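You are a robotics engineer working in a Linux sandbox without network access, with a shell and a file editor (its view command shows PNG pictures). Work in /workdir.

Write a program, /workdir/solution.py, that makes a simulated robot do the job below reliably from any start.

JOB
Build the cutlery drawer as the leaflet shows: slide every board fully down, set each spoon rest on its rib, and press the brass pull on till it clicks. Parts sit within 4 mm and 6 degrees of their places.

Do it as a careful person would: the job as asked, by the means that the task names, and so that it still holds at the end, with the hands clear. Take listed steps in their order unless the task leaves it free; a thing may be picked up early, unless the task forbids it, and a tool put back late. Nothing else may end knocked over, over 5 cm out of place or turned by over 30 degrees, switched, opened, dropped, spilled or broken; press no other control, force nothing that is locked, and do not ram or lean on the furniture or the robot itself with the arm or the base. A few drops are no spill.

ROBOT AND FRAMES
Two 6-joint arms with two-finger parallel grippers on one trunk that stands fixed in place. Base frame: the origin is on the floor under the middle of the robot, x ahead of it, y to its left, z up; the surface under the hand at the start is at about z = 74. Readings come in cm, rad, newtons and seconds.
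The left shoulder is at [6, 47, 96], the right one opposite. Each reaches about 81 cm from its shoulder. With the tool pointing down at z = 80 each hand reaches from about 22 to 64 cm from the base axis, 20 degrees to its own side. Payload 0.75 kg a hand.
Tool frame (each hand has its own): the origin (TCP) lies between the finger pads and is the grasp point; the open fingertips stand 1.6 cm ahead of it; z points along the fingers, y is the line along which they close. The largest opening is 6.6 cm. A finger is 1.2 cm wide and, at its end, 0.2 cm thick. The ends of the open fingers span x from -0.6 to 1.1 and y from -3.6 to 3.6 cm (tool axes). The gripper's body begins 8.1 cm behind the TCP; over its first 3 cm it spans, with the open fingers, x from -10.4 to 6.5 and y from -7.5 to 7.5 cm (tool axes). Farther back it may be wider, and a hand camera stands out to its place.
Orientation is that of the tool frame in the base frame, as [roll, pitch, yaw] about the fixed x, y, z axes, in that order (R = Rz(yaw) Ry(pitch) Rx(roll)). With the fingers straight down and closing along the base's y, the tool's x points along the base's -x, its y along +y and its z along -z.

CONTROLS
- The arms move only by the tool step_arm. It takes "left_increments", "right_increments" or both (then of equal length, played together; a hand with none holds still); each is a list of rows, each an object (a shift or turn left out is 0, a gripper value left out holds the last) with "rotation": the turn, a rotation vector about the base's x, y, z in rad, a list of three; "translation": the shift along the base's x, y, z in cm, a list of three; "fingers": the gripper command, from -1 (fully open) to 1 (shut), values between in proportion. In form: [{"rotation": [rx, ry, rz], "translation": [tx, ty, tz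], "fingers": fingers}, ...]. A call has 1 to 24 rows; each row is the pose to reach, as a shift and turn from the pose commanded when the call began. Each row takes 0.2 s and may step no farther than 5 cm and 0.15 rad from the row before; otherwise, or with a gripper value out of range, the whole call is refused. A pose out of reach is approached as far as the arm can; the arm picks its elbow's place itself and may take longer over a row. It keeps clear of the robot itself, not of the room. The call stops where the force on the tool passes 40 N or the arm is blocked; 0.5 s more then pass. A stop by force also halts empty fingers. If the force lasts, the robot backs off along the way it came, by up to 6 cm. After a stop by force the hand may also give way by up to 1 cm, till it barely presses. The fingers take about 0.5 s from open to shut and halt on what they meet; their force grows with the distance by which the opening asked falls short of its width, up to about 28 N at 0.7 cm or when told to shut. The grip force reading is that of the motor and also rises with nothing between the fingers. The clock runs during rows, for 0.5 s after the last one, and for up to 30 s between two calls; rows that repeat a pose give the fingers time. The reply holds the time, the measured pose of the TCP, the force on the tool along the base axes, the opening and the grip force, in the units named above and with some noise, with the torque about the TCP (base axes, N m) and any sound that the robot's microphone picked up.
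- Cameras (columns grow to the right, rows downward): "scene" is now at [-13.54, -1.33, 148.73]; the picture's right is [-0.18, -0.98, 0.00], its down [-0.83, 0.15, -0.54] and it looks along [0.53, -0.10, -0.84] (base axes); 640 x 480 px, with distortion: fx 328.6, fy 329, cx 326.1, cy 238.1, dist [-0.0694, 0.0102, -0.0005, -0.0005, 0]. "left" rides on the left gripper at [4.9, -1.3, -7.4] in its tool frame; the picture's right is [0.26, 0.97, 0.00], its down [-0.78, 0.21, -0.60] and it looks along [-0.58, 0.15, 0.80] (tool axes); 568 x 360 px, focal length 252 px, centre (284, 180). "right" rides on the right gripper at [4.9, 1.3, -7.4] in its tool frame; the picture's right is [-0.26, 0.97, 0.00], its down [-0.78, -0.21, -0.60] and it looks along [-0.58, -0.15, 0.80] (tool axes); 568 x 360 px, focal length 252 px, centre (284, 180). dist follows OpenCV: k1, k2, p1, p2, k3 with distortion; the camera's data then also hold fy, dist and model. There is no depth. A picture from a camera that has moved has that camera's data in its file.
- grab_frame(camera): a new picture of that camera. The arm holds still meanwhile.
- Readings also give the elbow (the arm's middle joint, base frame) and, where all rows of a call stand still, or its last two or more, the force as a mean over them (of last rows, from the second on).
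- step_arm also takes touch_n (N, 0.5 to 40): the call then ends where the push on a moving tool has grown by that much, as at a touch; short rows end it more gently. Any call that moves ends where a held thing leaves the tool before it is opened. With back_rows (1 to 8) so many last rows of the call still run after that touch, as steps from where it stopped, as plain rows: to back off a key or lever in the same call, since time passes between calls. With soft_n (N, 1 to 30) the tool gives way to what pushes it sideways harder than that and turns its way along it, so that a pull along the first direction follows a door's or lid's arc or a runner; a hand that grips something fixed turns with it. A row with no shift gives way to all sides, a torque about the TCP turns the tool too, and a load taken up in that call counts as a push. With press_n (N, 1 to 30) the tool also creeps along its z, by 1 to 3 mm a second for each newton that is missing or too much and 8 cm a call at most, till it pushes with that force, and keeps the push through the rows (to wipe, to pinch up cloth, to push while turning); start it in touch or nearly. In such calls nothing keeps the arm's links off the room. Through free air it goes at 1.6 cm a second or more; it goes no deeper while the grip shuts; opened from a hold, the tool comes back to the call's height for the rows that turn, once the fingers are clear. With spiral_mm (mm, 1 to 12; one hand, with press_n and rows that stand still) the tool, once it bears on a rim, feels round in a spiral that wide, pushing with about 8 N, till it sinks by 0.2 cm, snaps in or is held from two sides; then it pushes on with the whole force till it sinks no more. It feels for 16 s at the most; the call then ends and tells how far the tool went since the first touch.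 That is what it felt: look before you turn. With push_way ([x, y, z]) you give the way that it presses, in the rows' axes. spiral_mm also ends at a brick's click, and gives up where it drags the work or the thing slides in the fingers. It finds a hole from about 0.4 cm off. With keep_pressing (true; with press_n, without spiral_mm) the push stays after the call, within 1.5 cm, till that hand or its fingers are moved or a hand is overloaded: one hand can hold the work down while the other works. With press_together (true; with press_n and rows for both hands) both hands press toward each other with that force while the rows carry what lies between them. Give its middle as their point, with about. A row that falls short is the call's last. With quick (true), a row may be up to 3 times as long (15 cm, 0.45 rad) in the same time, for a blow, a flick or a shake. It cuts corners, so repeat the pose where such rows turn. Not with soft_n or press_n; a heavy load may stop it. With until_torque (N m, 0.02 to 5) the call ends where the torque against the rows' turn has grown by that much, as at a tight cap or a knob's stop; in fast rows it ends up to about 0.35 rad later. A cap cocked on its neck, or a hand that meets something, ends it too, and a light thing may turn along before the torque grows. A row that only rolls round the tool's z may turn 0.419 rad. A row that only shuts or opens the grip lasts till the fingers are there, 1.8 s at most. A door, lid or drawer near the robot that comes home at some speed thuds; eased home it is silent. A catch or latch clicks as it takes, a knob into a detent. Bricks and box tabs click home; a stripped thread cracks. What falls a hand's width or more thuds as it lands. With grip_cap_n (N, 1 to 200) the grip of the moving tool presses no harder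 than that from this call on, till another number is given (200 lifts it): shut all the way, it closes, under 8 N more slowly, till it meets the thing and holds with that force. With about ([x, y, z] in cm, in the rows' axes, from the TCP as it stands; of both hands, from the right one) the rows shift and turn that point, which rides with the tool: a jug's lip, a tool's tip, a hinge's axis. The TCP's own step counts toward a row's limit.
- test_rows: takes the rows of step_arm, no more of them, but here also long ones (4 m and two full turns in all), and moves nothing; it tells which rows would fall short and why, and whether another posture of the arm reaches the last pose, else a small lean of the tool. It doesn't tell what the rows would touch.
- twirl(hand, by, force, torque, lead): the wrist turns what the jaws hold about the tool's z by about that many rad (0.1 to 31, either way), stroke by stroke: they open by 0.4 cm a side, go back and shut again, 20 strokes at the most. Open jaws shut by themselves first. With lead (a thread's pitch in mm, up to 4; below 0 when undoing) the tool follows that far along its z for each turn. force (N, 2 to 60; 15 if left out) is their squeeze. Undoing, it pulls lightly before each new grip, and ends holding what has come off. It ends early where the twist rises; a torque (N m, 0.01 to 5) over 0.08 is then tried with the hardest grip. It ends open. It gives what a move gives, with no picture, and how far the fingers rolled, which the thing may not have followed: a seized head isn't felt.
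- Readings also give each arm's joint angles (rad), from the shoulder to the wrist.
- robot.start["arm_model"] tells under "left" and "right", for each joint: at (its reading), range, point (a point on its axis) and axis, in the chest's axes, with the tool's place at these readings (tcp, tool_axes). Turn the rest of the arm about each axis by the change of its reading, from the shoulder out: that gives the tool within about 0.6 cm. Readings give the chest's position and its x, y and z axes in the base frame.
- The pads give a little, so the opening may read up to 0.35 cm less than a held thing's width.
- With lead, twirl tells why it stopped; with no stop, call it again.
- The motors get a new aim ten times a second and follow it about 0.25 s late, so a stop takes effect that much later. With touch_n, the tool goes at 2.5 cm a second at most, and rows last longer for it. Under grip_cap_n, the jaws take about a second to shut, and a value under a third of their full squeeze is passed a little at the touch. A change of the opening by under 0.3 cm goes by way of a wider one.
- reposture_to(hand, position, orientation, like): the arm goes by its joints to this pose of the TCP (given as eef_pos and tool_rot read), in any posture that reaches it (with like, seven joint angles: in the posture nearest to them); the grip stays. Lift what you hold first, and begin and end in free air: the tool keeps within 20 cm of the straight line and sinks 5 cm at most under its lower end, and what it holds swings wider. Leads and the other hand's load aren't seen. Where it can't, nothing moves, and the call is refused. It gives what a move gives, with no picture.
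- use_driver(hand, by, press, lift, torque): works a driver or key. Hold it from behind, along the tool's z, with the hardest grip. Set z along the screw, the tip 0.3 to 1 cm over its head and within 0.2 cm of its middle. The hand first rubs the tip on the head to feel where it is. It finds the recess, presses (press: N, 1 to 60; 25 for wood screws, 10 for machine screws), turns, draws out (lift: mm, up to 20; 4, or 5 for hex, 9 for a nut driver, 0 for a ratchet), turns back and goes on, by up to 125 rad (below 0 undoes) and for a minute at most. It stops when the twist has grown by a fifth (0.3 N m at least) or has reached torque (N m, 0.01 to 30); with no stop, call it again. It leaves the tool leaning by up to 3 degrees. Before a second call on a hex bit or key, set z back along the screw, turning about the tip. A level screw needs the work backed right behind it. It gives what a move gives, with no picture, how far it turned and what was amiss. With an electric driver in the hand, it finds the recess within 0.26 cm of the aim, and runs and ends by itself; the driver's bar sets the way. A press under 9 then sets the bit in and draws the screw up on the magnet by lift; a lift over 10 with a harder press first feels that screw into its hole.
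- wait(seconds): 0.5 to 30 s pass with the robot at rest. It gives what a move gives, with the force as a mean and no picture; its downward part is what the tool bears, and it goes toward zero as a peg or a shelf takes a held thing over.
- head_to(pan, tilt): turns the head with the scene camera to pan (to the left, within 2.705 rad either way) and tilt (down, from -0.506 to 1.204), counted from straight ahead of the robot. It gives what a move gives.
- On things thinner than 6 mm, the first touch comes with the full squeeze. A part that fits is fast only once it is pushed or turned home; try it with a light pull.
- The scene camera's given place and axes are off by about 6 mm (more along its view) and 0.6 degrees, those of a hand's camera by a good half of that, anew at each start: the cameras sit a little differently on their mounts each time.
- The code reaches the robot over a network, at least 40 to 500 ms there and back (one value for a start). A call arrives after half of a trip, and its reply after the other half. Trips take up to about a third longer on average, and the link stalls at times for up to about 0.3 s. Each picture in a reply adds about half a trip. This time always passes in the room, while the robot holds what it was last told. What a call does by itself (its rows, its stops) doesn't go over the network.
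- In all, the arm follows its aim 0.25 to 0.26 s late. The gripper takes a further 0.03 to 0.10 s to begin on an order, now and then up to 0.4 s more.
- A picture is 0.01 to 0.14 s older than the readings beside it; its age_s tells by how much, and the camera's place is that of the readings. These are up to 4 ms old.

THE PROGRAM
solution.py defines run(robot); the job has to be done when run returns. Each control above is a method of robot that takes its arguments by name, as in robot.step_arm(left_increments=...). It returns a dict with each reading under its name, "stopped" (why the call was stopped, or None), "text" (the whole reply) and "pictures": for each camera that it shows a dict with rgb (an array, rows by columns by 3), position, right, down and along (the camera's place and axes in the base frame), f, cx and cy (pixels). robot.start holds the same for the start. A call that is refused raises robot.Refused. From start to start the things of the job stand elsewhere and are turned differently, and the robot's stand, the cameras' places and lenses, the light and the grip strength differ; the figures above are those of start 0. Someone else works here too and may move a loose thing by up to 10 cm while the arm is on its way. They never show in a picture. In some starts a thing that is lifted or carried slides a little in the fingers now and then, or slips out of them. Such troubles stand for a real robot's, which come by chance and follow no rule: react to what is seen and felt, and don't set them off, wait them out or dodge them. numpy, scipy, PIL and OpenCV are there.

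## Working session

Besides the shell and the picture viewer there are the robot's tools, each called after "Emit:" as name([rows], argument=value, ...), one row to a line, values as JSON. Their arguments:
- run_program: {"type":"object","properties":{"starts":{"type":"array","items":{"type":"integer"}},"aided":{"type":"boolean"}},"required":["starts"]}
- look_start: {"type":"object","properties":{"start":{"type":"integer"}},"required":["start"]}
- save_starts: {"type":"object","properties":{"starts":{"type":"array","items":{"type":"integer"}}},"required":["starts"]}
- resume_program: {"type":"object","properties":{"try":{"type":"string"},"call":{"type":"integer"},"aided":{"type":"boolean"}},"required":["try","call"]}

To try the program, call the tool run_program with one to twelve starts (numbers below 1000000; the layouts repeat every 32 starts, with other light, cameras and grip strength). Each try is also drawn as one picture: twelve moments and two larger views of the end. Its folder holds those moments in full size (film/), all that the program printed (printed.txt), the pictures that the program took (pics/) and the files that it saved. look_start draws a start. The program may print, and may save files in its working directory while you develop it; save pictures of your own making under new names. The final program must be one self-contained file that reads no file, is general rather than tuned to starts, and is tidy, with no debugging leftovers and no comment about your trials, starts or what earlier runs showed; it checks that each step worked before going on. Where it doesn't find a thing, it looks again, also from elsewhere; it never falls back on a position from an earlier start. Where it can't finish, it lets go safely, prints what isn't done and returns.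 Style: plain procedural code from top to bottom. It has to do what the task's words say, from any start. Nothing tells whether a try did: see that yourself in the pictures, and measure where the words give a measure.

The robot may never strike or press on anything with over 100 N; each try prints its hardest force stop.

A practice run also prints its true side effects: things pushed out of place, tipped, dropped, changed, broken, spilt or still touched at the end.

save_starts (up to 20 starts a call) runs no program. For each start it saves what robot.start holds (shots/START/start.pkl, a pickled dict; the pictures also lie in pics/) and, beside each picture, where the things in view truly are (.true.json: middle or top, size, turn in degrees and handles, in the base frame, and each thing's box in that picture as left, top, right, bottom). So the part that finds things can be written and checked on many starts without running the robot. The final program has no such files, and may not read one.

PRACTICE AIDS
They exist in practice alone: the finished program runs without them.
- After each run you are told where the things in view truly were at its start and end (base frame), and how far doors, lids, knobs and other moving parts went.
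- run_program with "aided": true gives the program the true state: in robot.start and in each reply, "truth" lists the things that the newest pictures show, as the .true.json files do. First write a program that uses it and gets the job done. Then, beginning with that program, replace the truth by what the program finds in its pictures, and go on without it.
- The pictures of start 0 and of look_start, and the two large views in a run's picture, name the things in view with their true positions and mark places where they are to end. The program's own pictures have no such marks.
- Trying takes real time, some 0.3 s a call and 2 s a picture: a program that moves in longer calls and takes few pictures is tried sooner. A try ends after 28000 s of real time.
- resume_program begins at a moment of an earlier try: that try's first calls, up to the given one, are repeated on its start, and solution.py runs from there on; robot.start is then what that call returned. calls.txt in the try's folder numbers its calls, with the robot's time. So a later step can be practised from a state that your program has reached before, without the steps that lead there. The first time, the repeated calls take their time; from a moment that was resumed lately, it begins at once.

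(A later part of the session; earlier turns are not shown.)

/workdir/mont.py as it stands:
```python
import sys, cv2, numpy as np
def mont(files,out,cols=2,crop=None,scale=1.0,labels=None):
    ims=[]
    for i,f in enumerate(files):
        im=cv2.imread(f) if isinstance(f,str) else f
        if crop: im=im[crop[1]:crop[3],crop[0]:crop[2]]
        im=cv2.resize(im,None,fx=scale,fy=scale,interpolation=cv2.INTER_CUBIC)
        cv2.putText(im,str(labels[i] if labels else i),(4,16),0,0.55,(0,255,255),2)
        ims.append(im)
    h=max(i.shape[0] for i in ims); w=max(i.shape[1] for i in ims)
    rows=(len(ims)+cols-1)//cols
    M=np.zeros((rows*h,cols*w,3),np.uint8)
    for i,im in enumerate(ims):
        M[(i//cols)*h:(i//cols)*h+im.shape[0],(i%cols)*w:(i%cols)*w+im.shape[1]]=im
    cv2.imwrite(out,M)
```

View /workdir/v/a.png

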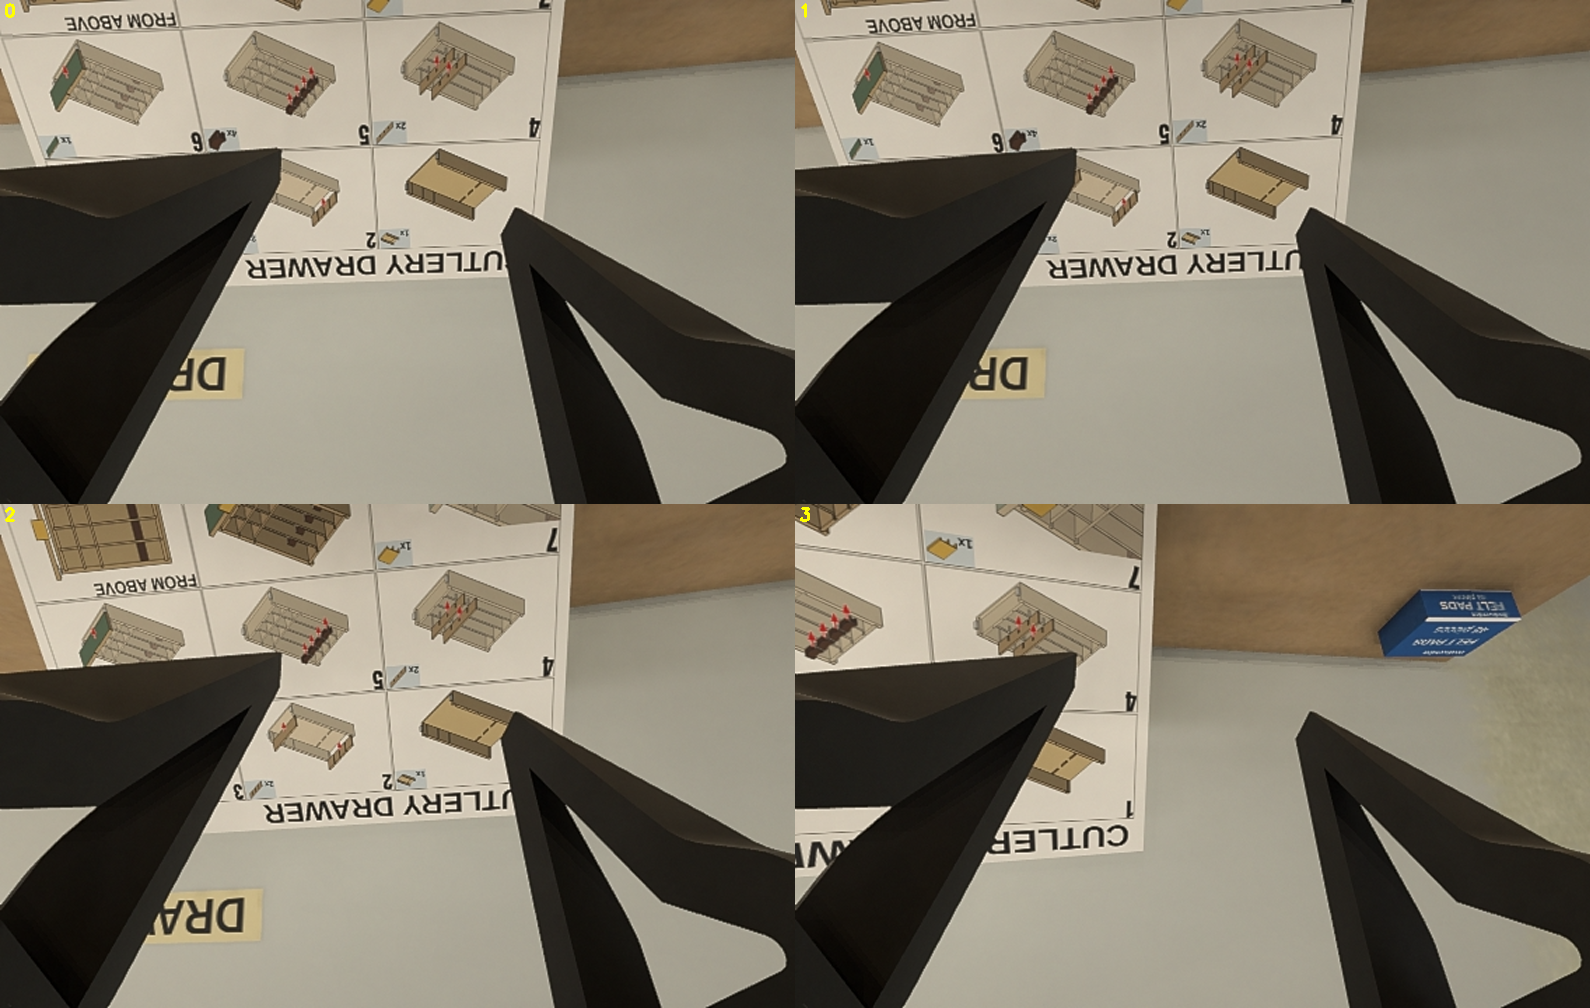

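```bash
cd /workdir; cat > kin.py <<'E'
import numpy as np, pickle, os, time, sys, cv2
from scipy.spatial.transform import Rotation as Rot
np.set_printoptions(precision=3,suppress=True,linewidth=160)
def rpy(r): return Rot.from_euler('xyz',r).as_matrix()
def Rz(a): c,s=np.cos(a),np.sin(a); return np.array([[c,-s,0],[s,c,0],[0,0,1.]])
def Ry(a): c,s=np.cos(a),np.sin(a); return np.array([[c,0,s],[0,1.,0],[-s,0,c]])
def Rx(a): c,s=np.cos(a),np.sin(a); return np.array([[1.,0,0],[0,c,-s],[0,s,c]])
def pose(R=np.eye(3),p=(0,0,0)):
    T=np.eye(4); T[:3,:3]=R; T[:3,3]=p; return T
def inv(T): return pose(T[:3,:3].T,-T[:3,:3].T@T[:3,3])
def rv(R): return Rot.from_matrix(R).as_rotvec()
def rot(w): return Rot.from_rotvec(w).as_matrix()
def wrap(a): return (a+np.pi)%(2*np.pi)-np.pi
SIDE={'left':-1,'right':1}
L1,A1,L2,L3=np.hypot(30,6),np.arctan2(6,30),30.0,20.0
LO=np.array([-3.054,-1.815,0.035,-3.054,-1.832,-3.054]); HI=np.array([3.054,1.221,3.106,3.054,2.199,3.054])
def shoulder(h): return np.array([6,-47.*SIDE[h],96])
def fk(h,q):
    s=SIDE[h]; B=Rz(s*q[0]); e=shoulder(h)+B@Ry(q[1]+A1)[:,2]*L1
    F=B@Ry(q[1]+q[2]); w=e+F[:,2]*L2
    R=F@Rz(s*q[3])@Ry(q[4])@Rz(s*q[5])
    return pose(R,w+R[:,2]*L3)
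def ik(h,T,reach=60.0):
    s=SIDE[h]; w=T[:3,3]-T[:3,2]*L3-shoulder(h); d=np.linalg.norm(w)
    if d>reach or d<12: return None
    q0=np.arctan2(w[1],w[0]); r=np.hypot(w[0],w[1])
    bend=np.pi-np.arccos((L1**2+L2**2-d*d)/(2*L1*L2))
    a=np.arctan2(r,w[2])-np.arccos((L1**2+d*d-L2**2)/(2*L1*d))
    M=(Rz(q0)@Ry(a+bend)).T@T[:3,:3]
    q=np.array([s*q0,a-A1,bend+A1,s*np.arctan2(M[1,2],M[0,2]),np.arccos(np.clip(M[2,2],-1,1)),s*np.arctan2(M[2,1],-M[2,0])])
    return q if np.all(q>LO+0.03) and np.all(q<HI-0.03) else None
def joints(r,h): return np.delete(np.array(r[h+'_joint angles']),2)
def tool(r,h): return pose(rpy(r[h+'_tool_rot']),r[h+'_eef_pos'])
def campose(p): return pose(Rot.from_matrix(np.array([p['right'],p['down'],p['along']]).T).as_matrix(),p['position'])
E
python3 -c "
from kin import *
for s in range(0,32,4):
    d=pickle.load(open(f'shots/{s}/start.pkl','rb'))
    for h in SIDE:
        q=np.delete(d['arm_model'][h]['at'],2); T=fk(h,q); Tr=tool(d,h)
        C=inv(Tr)@campose(d['pictures'][h])
        print(s,h,T[:3,3]-Tr[:3,3],rv(T[:3,:3]@Tr[:3,:3].T),np.abs(ik(h,T)-q).max().round(6),C[:3,3],rv(C[:3,:3]),d['pictures'][h]['f'])
    p=d['pictures']['scene']; print('   ',p['position'],p['f'],p['cx'],p['cy'],p['dist'],d['head pan, tilt'])
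"
```

```text
0 left [ 0.005 -0.031 -0.057] [-0.     0.002 -0.001] 0.0 [ 4.905 -1.346 -7.351] [-0.544 -0.417  1.264] 251.7
0 right [ 0.05   0.03  -0.003] [0.001 0.001 0.001] 0.0 [ 4.799  1.246 -7.414] [-0.45  -0.58   1.759] 251.7
    [-13.54  -1.33 148.73] 328.6 326.1 238.1 [-0.069  0.01  -0.001 -0.001  0.   ] [-0.185, 1.002]
4 left [-0.006 -0.016 -0.047] [ 0.     0.001 -0.001] 0.0 [ 4.815 -1.333 -7.351] [-0.546 -0.419  1.264] 251.7
4 right [ 0.048  0.016 -0.024] [0.    0.001 0.   ] 0.0 [ 4.807  1.308 -7.409] [-0.45  -0.583  1.76 ] 251.7
    [-13.85  -1.53 148.51] 354.3 326.1 238.1 [-0.069  0.01  -0.001 -0.001  0.   ] [-0.22, 1.038]
8 left [-0.006 -0.011 -0.035] [ 0.001  0.001 -0.002] 0.0 [ 4.967 -1.241 -7.378] [-0.544 -0.416  1.266] 251.7
8 right [ 0.035  0.012 -0.025] [0.    0.001 0.001] 0.0 [ 4.846  1.251 -7.389] [-0.448 -0.58   1.76 ] 251.7
    [-12.52  -1.51 150.11] 320.6 326.1 238.1 [-0.069  0.01  -0.001 -0.001  0.   ] [-0.183, 0.831]
12 left [-0.002 -0.029 -0.056] [ 0. -0. -0.] 0.0 [ 4.903 -1.236 -7.35 ] [-0.544 -0.418  1.264] 251.7
12 right [0.03  0.019 0.001] [-0.     0.001  0.001] 0.0 [ 4.904  1.264 -7.404] [-0.447 -0.581  1.759] 251.7
    [-12.78  -1.2  149.67] 290.0 326.1 238.1 [-0.069  0.01  -0.001 -0.001  0.   ] [-0.15, 0.883]
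16 left [ 0.027 -0.027 -0.077] [ 0.001  0.002 -0.001] 0.0 [ 4.791 -1.2   -7.357] [-0.544 -0.416  1.266] 251.7
16 right [ 0.031 -0.002 -0.01 ] [-0.     0.001  0.001] 0.0 [ 4.911  1.294 -7.391] [-0.448 -0.582  1.759] 251.7
    [-13.45  -0.51 148.76] 293.9 326.1 238.1 [-0.069  0.01  -0.001 -0.001  0.   ] [-0.072, 1.004]
20 left [ 0.002 -0.03  -0.043] [ 0.001  0.001 -0.001] 0.0 [ 4.766 -1.25  -7.357] [-0.543 -0.415  1.266] 251.7
20 right [ 0.041  0.01  -0.019] [-0.     0.001  0.002] 0.0 [ 4.879  1.322 -7.389] [-0.447 -0.58   1.759] 251.7
    [-13.89  -0.83 148.35] 306.7 326.1 238.1 [-0.069  0.01  -0.001 -0.001  0.   ] [-0.12, 1.061]
24 left [ 0.055 -0.028 -0.06 ] [-0.001  0.    -0.001] 0.0 [ 4.794 -1.203 -7.351] [-0.544 -0.42   1.263] 251.7
24 right [ 0.047  0.011 -0.034] [0.    0.001 0.001] 0.0 [ 4.909  1.289 -7.367] [-0.449 -0.583  1.759] 251.7
    [-13.83  -1.06 148.44] 362.2 326.1 238.1 [-0.069  0.01  -0.001 -0.001  0.   ] [-0.154, 1.049]
28 left [ 0.021 -0.032 -0.031] [ 0.     0.    -0.001] 0.0 [ 4.802 -1.21  -7.379] [-0.546 -0.419  1.265] 251.7
28 right [ 0.022  0.023 -0.006] [ 0.     0.001 -0.   ] 0.0 [ 4.934  1.303 -7.399] [-0.45  -0.582  1.762] 251.7
    [-12.68  -1.81 149.79] 316.2 326.1 238.1 [-0.069  0.01  -0.001 -0.001  0.   ] [-0.222, 0.859]
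```

```bash
cd /workdir; cat > ex.py <<'E'
from kin import *
class Bot:
    def __init__(s,robot):
        s.robot=robot; s.r=robot.start; s.cmd={h:tool(s.r,h) for h in SIDE}; s.log=[]
        s.mount={'left':pose(rot([-0.544,-0.418,1.264]),[4.85,-1.27,-7.37]),'right':pose(rot([-0.449,-0.582,1.759]),[4.85,1.28,-7.39])}
        s.n=0
    def rows(s,h,Ts,f=None,**kw):
        for i in range(0,len(Ts),24):
            T0=s.cmd[h]; rows=[]
            for T in Ts[i:i+24]:
                row=dict(translation=(T[:3,3]-T0[:3,3]).tolist(),rotation=rv(T[:3,:3]@T0[:3,:3].T).tolist())
                if f is not None: row['fingers']=f
                rows.append(row)
            s.r=s.robot.step_arm(**{h+'_increments':rows},**kw); s.cmd[h]=T
            if s.r['stopped'] or 'out of reach' in s.r['text']:
                print('STOP',s.r['stopped'],[l for l in s.r['text'].split('\n') if 'reach' in l]); s.cmd[h]=tool(s.r,h); break
        return s.r
    def goj(s,h,T,f=None):
        q0=ik(h,s.cmd[h],60.55); q1=ik(h,T)
        if q0 is None: q0=joints(s.r,h)
        n=2
        while True:
            Ts=[s.cmd[h]]+[fk(h,q0+(q1-q0)*(i+1)/n) for i in range(n)]
            if all(np.linalg.norm(a[:3,3]-b[:3,3])<3.5 and np.linalg.norm(rv(a[:3,:3]@b[:3,:3].T))<0.14 for a,b in zip(Ts,Ts[1:])): break
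            n+=1
        return s.rows(h,Ts[1:],f)
    def line(s,h,T,step=2.0,f=None,**kw):
        T0=s.cmd[h]; d=T[:3,3]-T0[:3,3]; w=rv(T[:3,:3]@T0[:3,:3].T)
        n=int(max(1,np.ceil(np.linalg.norm(d)/step),np.ceil(np.linalg.norm(w)/0.12)))
        return s.rows(h,[pose(rot(w*(i+1)/n)@T0[:3,:3],T0[:3,3]+d*(i+1)/n) for i in range(n)],f,**kw)
    def snap(s,c,tag=''):
        r=s.robot.grab_frame(camera=c); d={k:v for k,v in s.r.items() if k not in('pictures','truth')}
        d.update(r); d['cam']=c; d['tag']=tag; d['cmd']=dict(s.cmd)
        pickle.dump(d,open(f'f{s.n:03d}.pkl','wb')); cv2.imwrite(f'f{s.n:03d}.png',r['pictures'][c]['rgb'][:,:,::-1]); s.n+=1
        return d
    def view(s,h,cam,target,pix=(284,75),clear=84):
        cam=np.array(cam,float); z=np.array(target,float)-cam; z/=np.linalg.norm(z)
        ray=np.array([pix[0]-284,pix[1]-180,251.7]); ray/=np.linalg.norm(ray)
        R0=Rot.align_vectors([z],[ray])[0].as_matrix(); best=None
        for a in np.arange(0,6.28,0.1):
            T=pose(rot(z*a)@R0,cam)@inv(s.mount[h]); q=ik(h,T,59.5)
            if q is None: continue
            P=np.array([[x,y,zz,1] for x,y,zz in [(0,3.6,1.6),(0,-3.6,1.6),(-10.4,7.5,-8),(-10.4,-7.5,-8),(6.5,7.5,-8),(6.5,-7.5,-8)]])@T.T
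            if P[:,2].min()<clear or q[4]<0.4: continue
            c=T[2,2]*2+0.1*abs(q[5])+0.3*abs(q[3])
            if best is None or c<best[0]: best=(c,T)
        if best is None: print('no view',h,cam,target); return None
        return best[1]
    def look(s,h,cam,target,tag='',**kw):
        T=s.view(h,cam,target,**kw)
        if T is None: return
        s.goj(h,T); return s.snap(h,tag)
E
cat > solution.py <<'E'
import sys; sys.path.insert(0,'/workdir')
from ex import *
def run(robot):
    b=Bot(robot)
    # leaflet frame: origin bottom centre
    R=Rz(np.radians(-95)); o=np.array([67.9,2.1,74])+R@[0,-9.6,0]; u=R[:,0]; v=R@[0,np.sin(.47),np.cos(.47)]; n=np.cross(u,v)
    def P(a,c): return o+u*a+v*c
    for a,c in [(-13,22),(0,22),(-13,5),(0,5)]:
        b.look('left',P(a,c)+n*13+v*3,P(a,c),clear=83,pix=(330,100))
    b.goj('left',pose(Ry(np.pi),[35,35,105]))
    for a,c in [(13,22),(13,13),(13,5),(0,13)]:
        b.look('right',P(a,c)+n*13+v*3,P(a,c),clear=83,pix=(260,100))
E
```

```text
(no output)
```

Emit:
run_program(starts=[23], aided=true)

```text
start 23: the program ran to its end; ended at 18 s after 11 calls; force stops 0; side effects: none; picture: runs/005_start23/film.png
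truly, at the start (base frame, cm): drawer shell middle [36.4, -2.6, 77.5], turned -99.0 degrees; grooved end board middle [39.5, 36.5, 77.6], turned -90.0 degrees; grooved end board middle [39.5, 32.5, 77.6], turned -90.0 degrees; long divider middle [39.5, 28.5, 77.0], turned 0.0 degrees; long divider middle [39.5, 24.7, 77.0], turned 0.0 degrees; long divider middle [39.5, 20.9, 77.0], turned 0.0 degrees; cross divider middle [42.5, -30.0, 77.0], turned -90.0 degrees; cross divider middle [42.5, -33.8, 77.0], turned -90.0 degrees; spoon rest middle [34.6, -48.2, 75.3], turned 27.0 degrees; spoon rest middle [66.0, -33.3, 75.3], turned 159.0 degrees; spoon rest middle [39.6, -58.7, 75.3], turned 109.0 degrees; spoon rest middle [56.1, -45.4, 75.3], turned 73.0 degrees; drawer front middle [42.5, -38.5, 78.8], turned -90.0 degrees; edge pull middle [25.5, -33.0, 75.8], turned -90.0 degrees; drawer leaflet middle [67.9, 2.1, 87.3], turned -95.0 degrees
truly, at the end (base frame, cm): drawer shell middle [36.4, -2.6, 77.5], turned -99.0 degrees; grooved end board middle [39.5, 36.5, 77.6], turned -90.0 degrees; grooved end board middle [39.5, 32.5, 77.6], turned -90.0 degrees; long divider middle [39.5, 28.5, 77.0], turned 0.0 degrees; long divider middle [39.5, 24.7, 77.0], turned 0.0 degrees; long divider middle [39.5, 20.9, 77.0], turned 0.0 degrees; cross divider middle [42.5, -30.0, 77.0], turned -90.0 degrees; cross divider middle [42.5, -33.8, 77.0], turned -90.0 degrees; spoon rest middle [34.6, -48.2, 75.3], turned 27.0 degrees; spoon rest middle [66.0, -33.3, 75.3], turned 159.0 degrees; drawer front middle [42.5, -38.5, 78.8], turned -90.0 degrees; edge pull middle [25.5, -33.0, 75.8], turned -90.0 degrees; drawer leaflet middle [67.9, 2.1, 87.3], turned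 -95.0 degrees
no view left [51.533 16.582 87.02 ] [61.725 15.69  78.458]
no view left [50.4    3.631 87.02 ] [60.592  2.739 78.458]
no view right [49.267 -9.319 87.02 ] [ 59.459 -10.211  78.458]
```

```bash
cd /workdir; python3 -c "
from mont import *
import glob
f=sorted(glob.glob('runs/005_start23/f0*.png'))
mont([cv2.imread(x)[:230,100:500][::-1,::-1].copy() for x in f],'v/a.png',2,None,2)"
```

```text
(no output)
```

View /workdir/v/a.png

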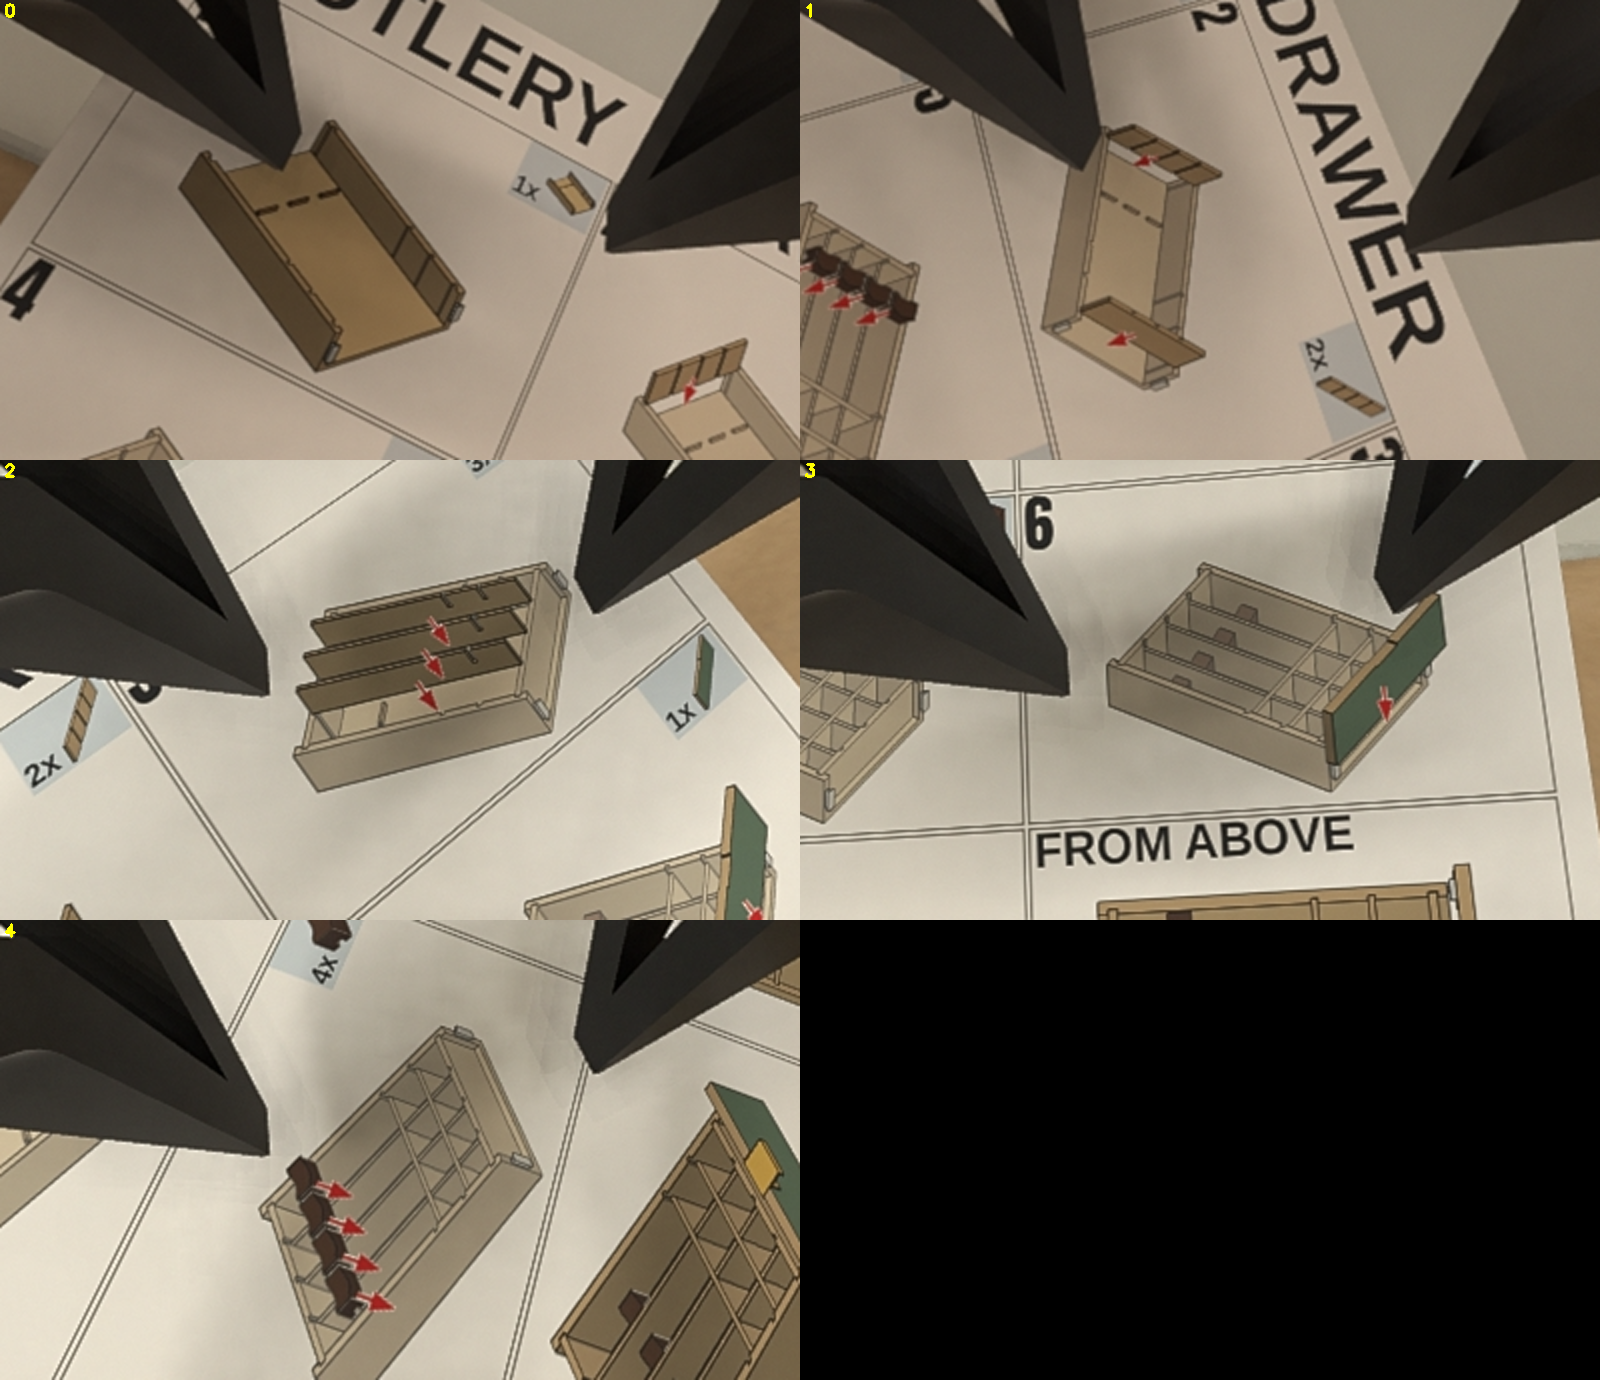

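```bash
cd /workdir; cat > solution.py <<'E'
import sys; sys.path.insert(0,'/workdir')
from ex import *
def run(robot):
    b=Bot(robot)
    R=Rz(np.radians(-95)); o=np.array([67.9,2.1,74])+R@[0,-9.6,0]; u=R[:,0]; v=R@[0,np.sin(.47),np.cos(.47)]; n=np.cross(u,v)
    def P(a,c): return o+u*a+v*c
    L=lambda *a,**k:b.look('left',*a,**k); Rr=lambda *a,**k:b.look('right',*a,**k)
    S=lambda x,y,z:np.array([36.4,-2.6,74])+Rz(np.radians(-99))@[x,y,z]
    L(P(-13,5)+n*14+v*6,P(-13,5),clear=83,pix=(330,130))
    L(S(-6,0,28),S(-6,0,0),pix=(310,100),clear=83)
    L(S(-10,-2,20),S(-15,11,4),pix=(330,110),clear=83)
    L(S(-15,11,19),S(-15,11,7),pix=(330,110),clear=82)
    L(S(-10,2,20),S(-9,3,0),pix=(330,110),clear=82)
    L([39.5,28.5,104],[39.5,28.5,78],pix=(310,100),clear=83)
    L([39.5,6,94],[39.5,21,77],pix=(310,100),clear=83)
    L([39.5,50,92],[39.5,36,77],pix=(310,100),clear=80)
    L([33,33,93],[33,33,80],pix=(330,110),clear=82)
    L([30,24,92],[30,24,79],pix=(330,110),clear=81)
    L([48,24,92],[48,24,79],pix=(330,110),clear=81)
    b.goj('left',pose(Ry(np.pi),[35,35,105]))
    Rr(P(13,5)+n*14+v*6,P(13,5),clear=83,pix=(250,130))
    Rr(S(8,0,28),S(8,0,0),pix=(250,100),clear=83)
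    Rr(S(12,-2,20),S(12,11,4),pix=(250,110),clear=83)
    Rr(S(16,11,19),S(16,11,7),pix=(250,110),clear=82)
    Rr(S(16,-11,19),S(16,-11,7),pix=(250,110),clear=82)
    Rr(S(22,-4,18),S(16,-11,4),pix=(250,110),clear=82)
    Rr([42.5,-34,104],[42.5,-34,78],pix=(250,100),clear=85)
    Rr([42.5,-15,95],[42.5,-30,77],pix=(250,100),clear=84)
    Rr([33,-30,95],[31,-38,79],pix=(250,110),clear=84)
    Rr([31,-38,96],[31,-38,82],pix=(250,110),clear=84)
    Rr([42.5,-38,96],[42.5,-38.5,83],pix=(250,110),clear=84)
    Rr([25.5,-33,92],[25.5,-33,76],pix=(250,110),clear=82)
    Rr([39.6,-58.7,89],[39.6,-58.7,76],pix=(250,110),clear=78)
    Rr([30,-62,85],[39.6,-58.7,75],pix=(250,110),clear=77)
    Rr([42.5,-58,92],[42.5,-39,79],pix=(250,110),clear=80)
E
```

```text
(no output)
```

Emit:
run_program(starts=[23], aided=true)

```text
start 23: the program ran to its end; ended at 68 s after 47 calls; force stops 0; side effects: none; picture: runs/006_start23/film.png
truly, at the start (base frame, cm): drawer shell middle [36.4, -2.6, 77.5], turned -99.0 degrees; grooved end board middle [39.5, 36.5, 77.6], turned -90.0 degrees; grooved end board middle [39.5, 32.5, 77.6], turned -90.0 degrees; long divider middle [39.5, 28.5, 77.0], turned 0.0 degrees; long divider middle [39.5, 24.7, 77.0], turned 0.0 degrees; long divider middle [39.5, 20.9, 77.0], turned 0.0 degrees; cross divider middle [42.5, -30.0, 77.0], turned -90.0 degrees; cross divider middle [42.5, -33.8, 77.0], turned -90.0 degrees; spoon rest middle [34.6, -48.2, 75.3], turned 27.0 degrees; spoon rest middle [66.0, -33.3, 75.3], turned 159.0 degrees; spoon rest middle [39.6, -58.7, 75.3], turned 109.0 degrees; spoon rest middle [56.1, -45.4, 75.3], turned 73.0 degrees; drawer front middle [42.5, -38.5, 78.8], turned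 -90.0 degrees; edge pull middle [25.5, -33.0, 75.8], turned -90.0 degrees; drawer leaflet middle [67.9, 2.1, 87.3], turned -95.0 degrees
truly, at the end (base frame, cm): drawer shell middle [36.4, -2.6, 77.5], turned -99.0 degrees; grooved end board middle [39.5, 36.5, 77.6], turned -90.0 degrees; grooved end board middle [39.5, 32.5, 77.6], turned -90.0 degrees; long divider middle [39.5, 28.5, 77.0], turned 0.0 degrees; long divider middle [39.5, 24.7, 77.0], turned 0.0 degrees; long divider middle [39.5, 20.9, 77.0], turned 0.0 degrees; cross divider middle [42.5, -30.0, 77.0], turned -90.0 degrees; cross divider middle [42.5, -33.8, 77.0], turned -90.0 degrees; spoon rest middle [34.6, -48.2, 75.3], turned 27.0 degrees; spoon rest middle [66.0, -33.3, 75.3], turned 159.0 degrees; spoon rest middle [39.6, -58.7, 75.3], turned 109.0 degrees; spoon rest middle [56.1, -45.4, 75.3], turned 73.0 degrees; drawer front middle [42.5, -38.5, 78.8], turned -90.0 degrees; edge pull middle [25.5, -33.0, 75.8], turned -90.0 degrees
no view left [51.998 16.541 90.148] [61.725 15.69  78.458]
no view right [49.732 -9.36  90.148] [ 59.459 -10.211  78.458]
no view right [ 25.5 -33.   92. ] [25.5, -33, 76]
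```

```bash
cd /workdir; python3 -c "
from mont import *
import glob
f=sorted(glob.glob('runs/006_start23/f0*.png')); print(len(f))
mont(f[:6],'v/a.png',2,None,1.6)
mont(f[6:12],'v/b.png',2,None,1.6,range(6,12))
mont(f[12:18],'v/c.png',2,None,1.6,range(12,18))
mont(f[18:24],'v/d.png',2,None,1.6,range(18,24))"
```

```text
23
```

View /workdir/v/a.png

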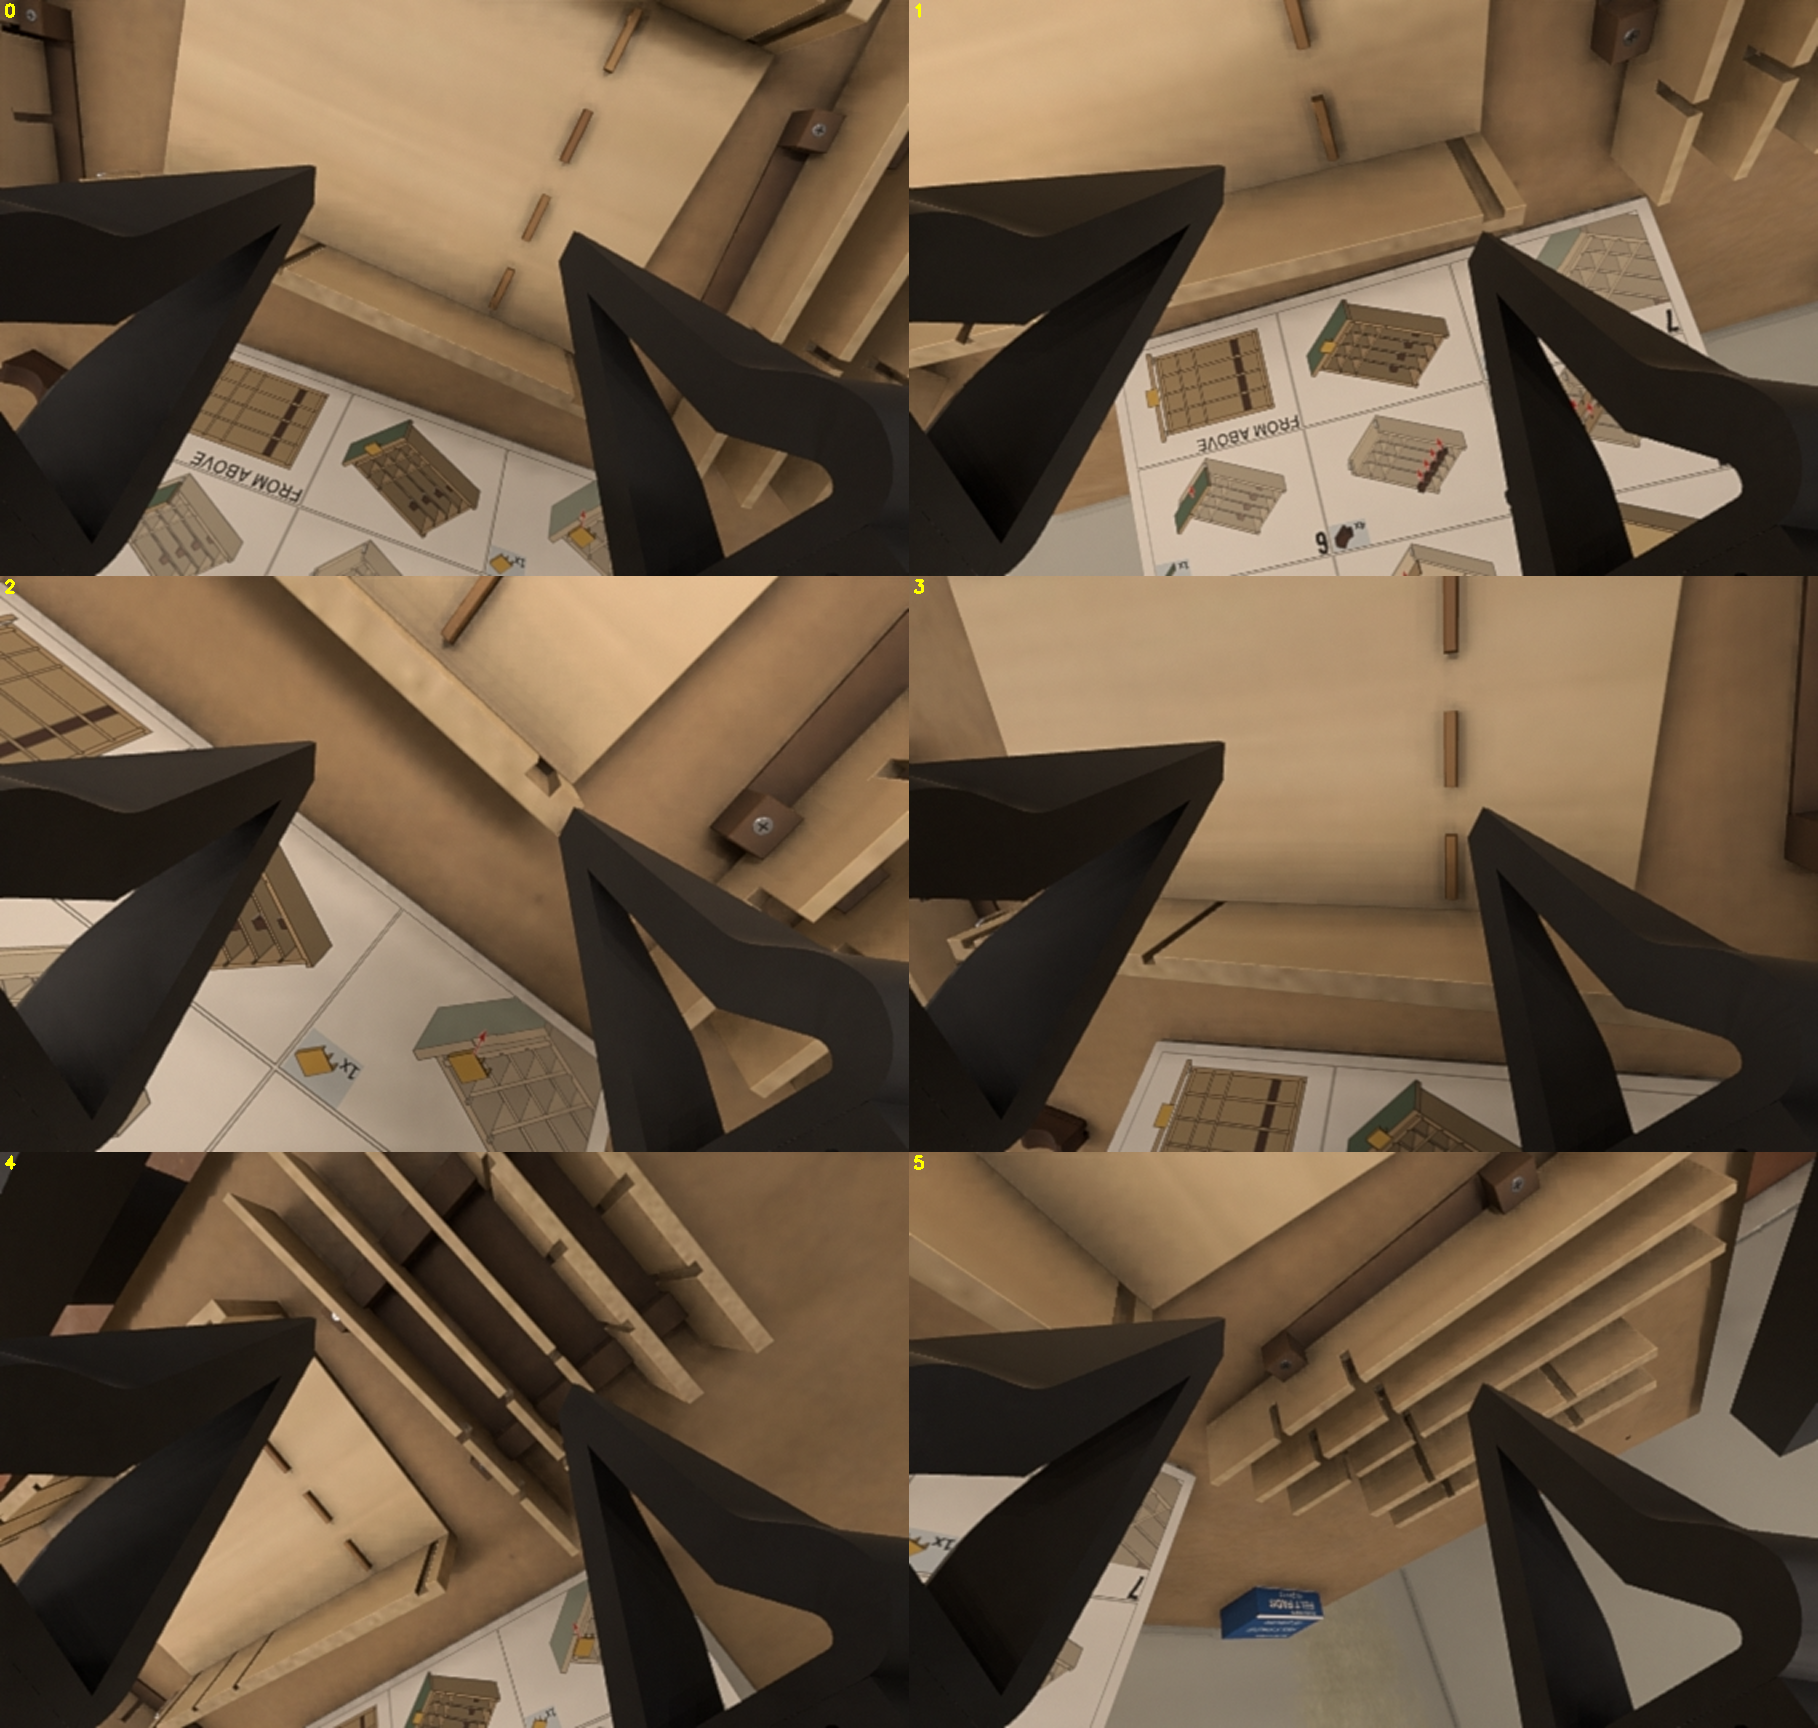

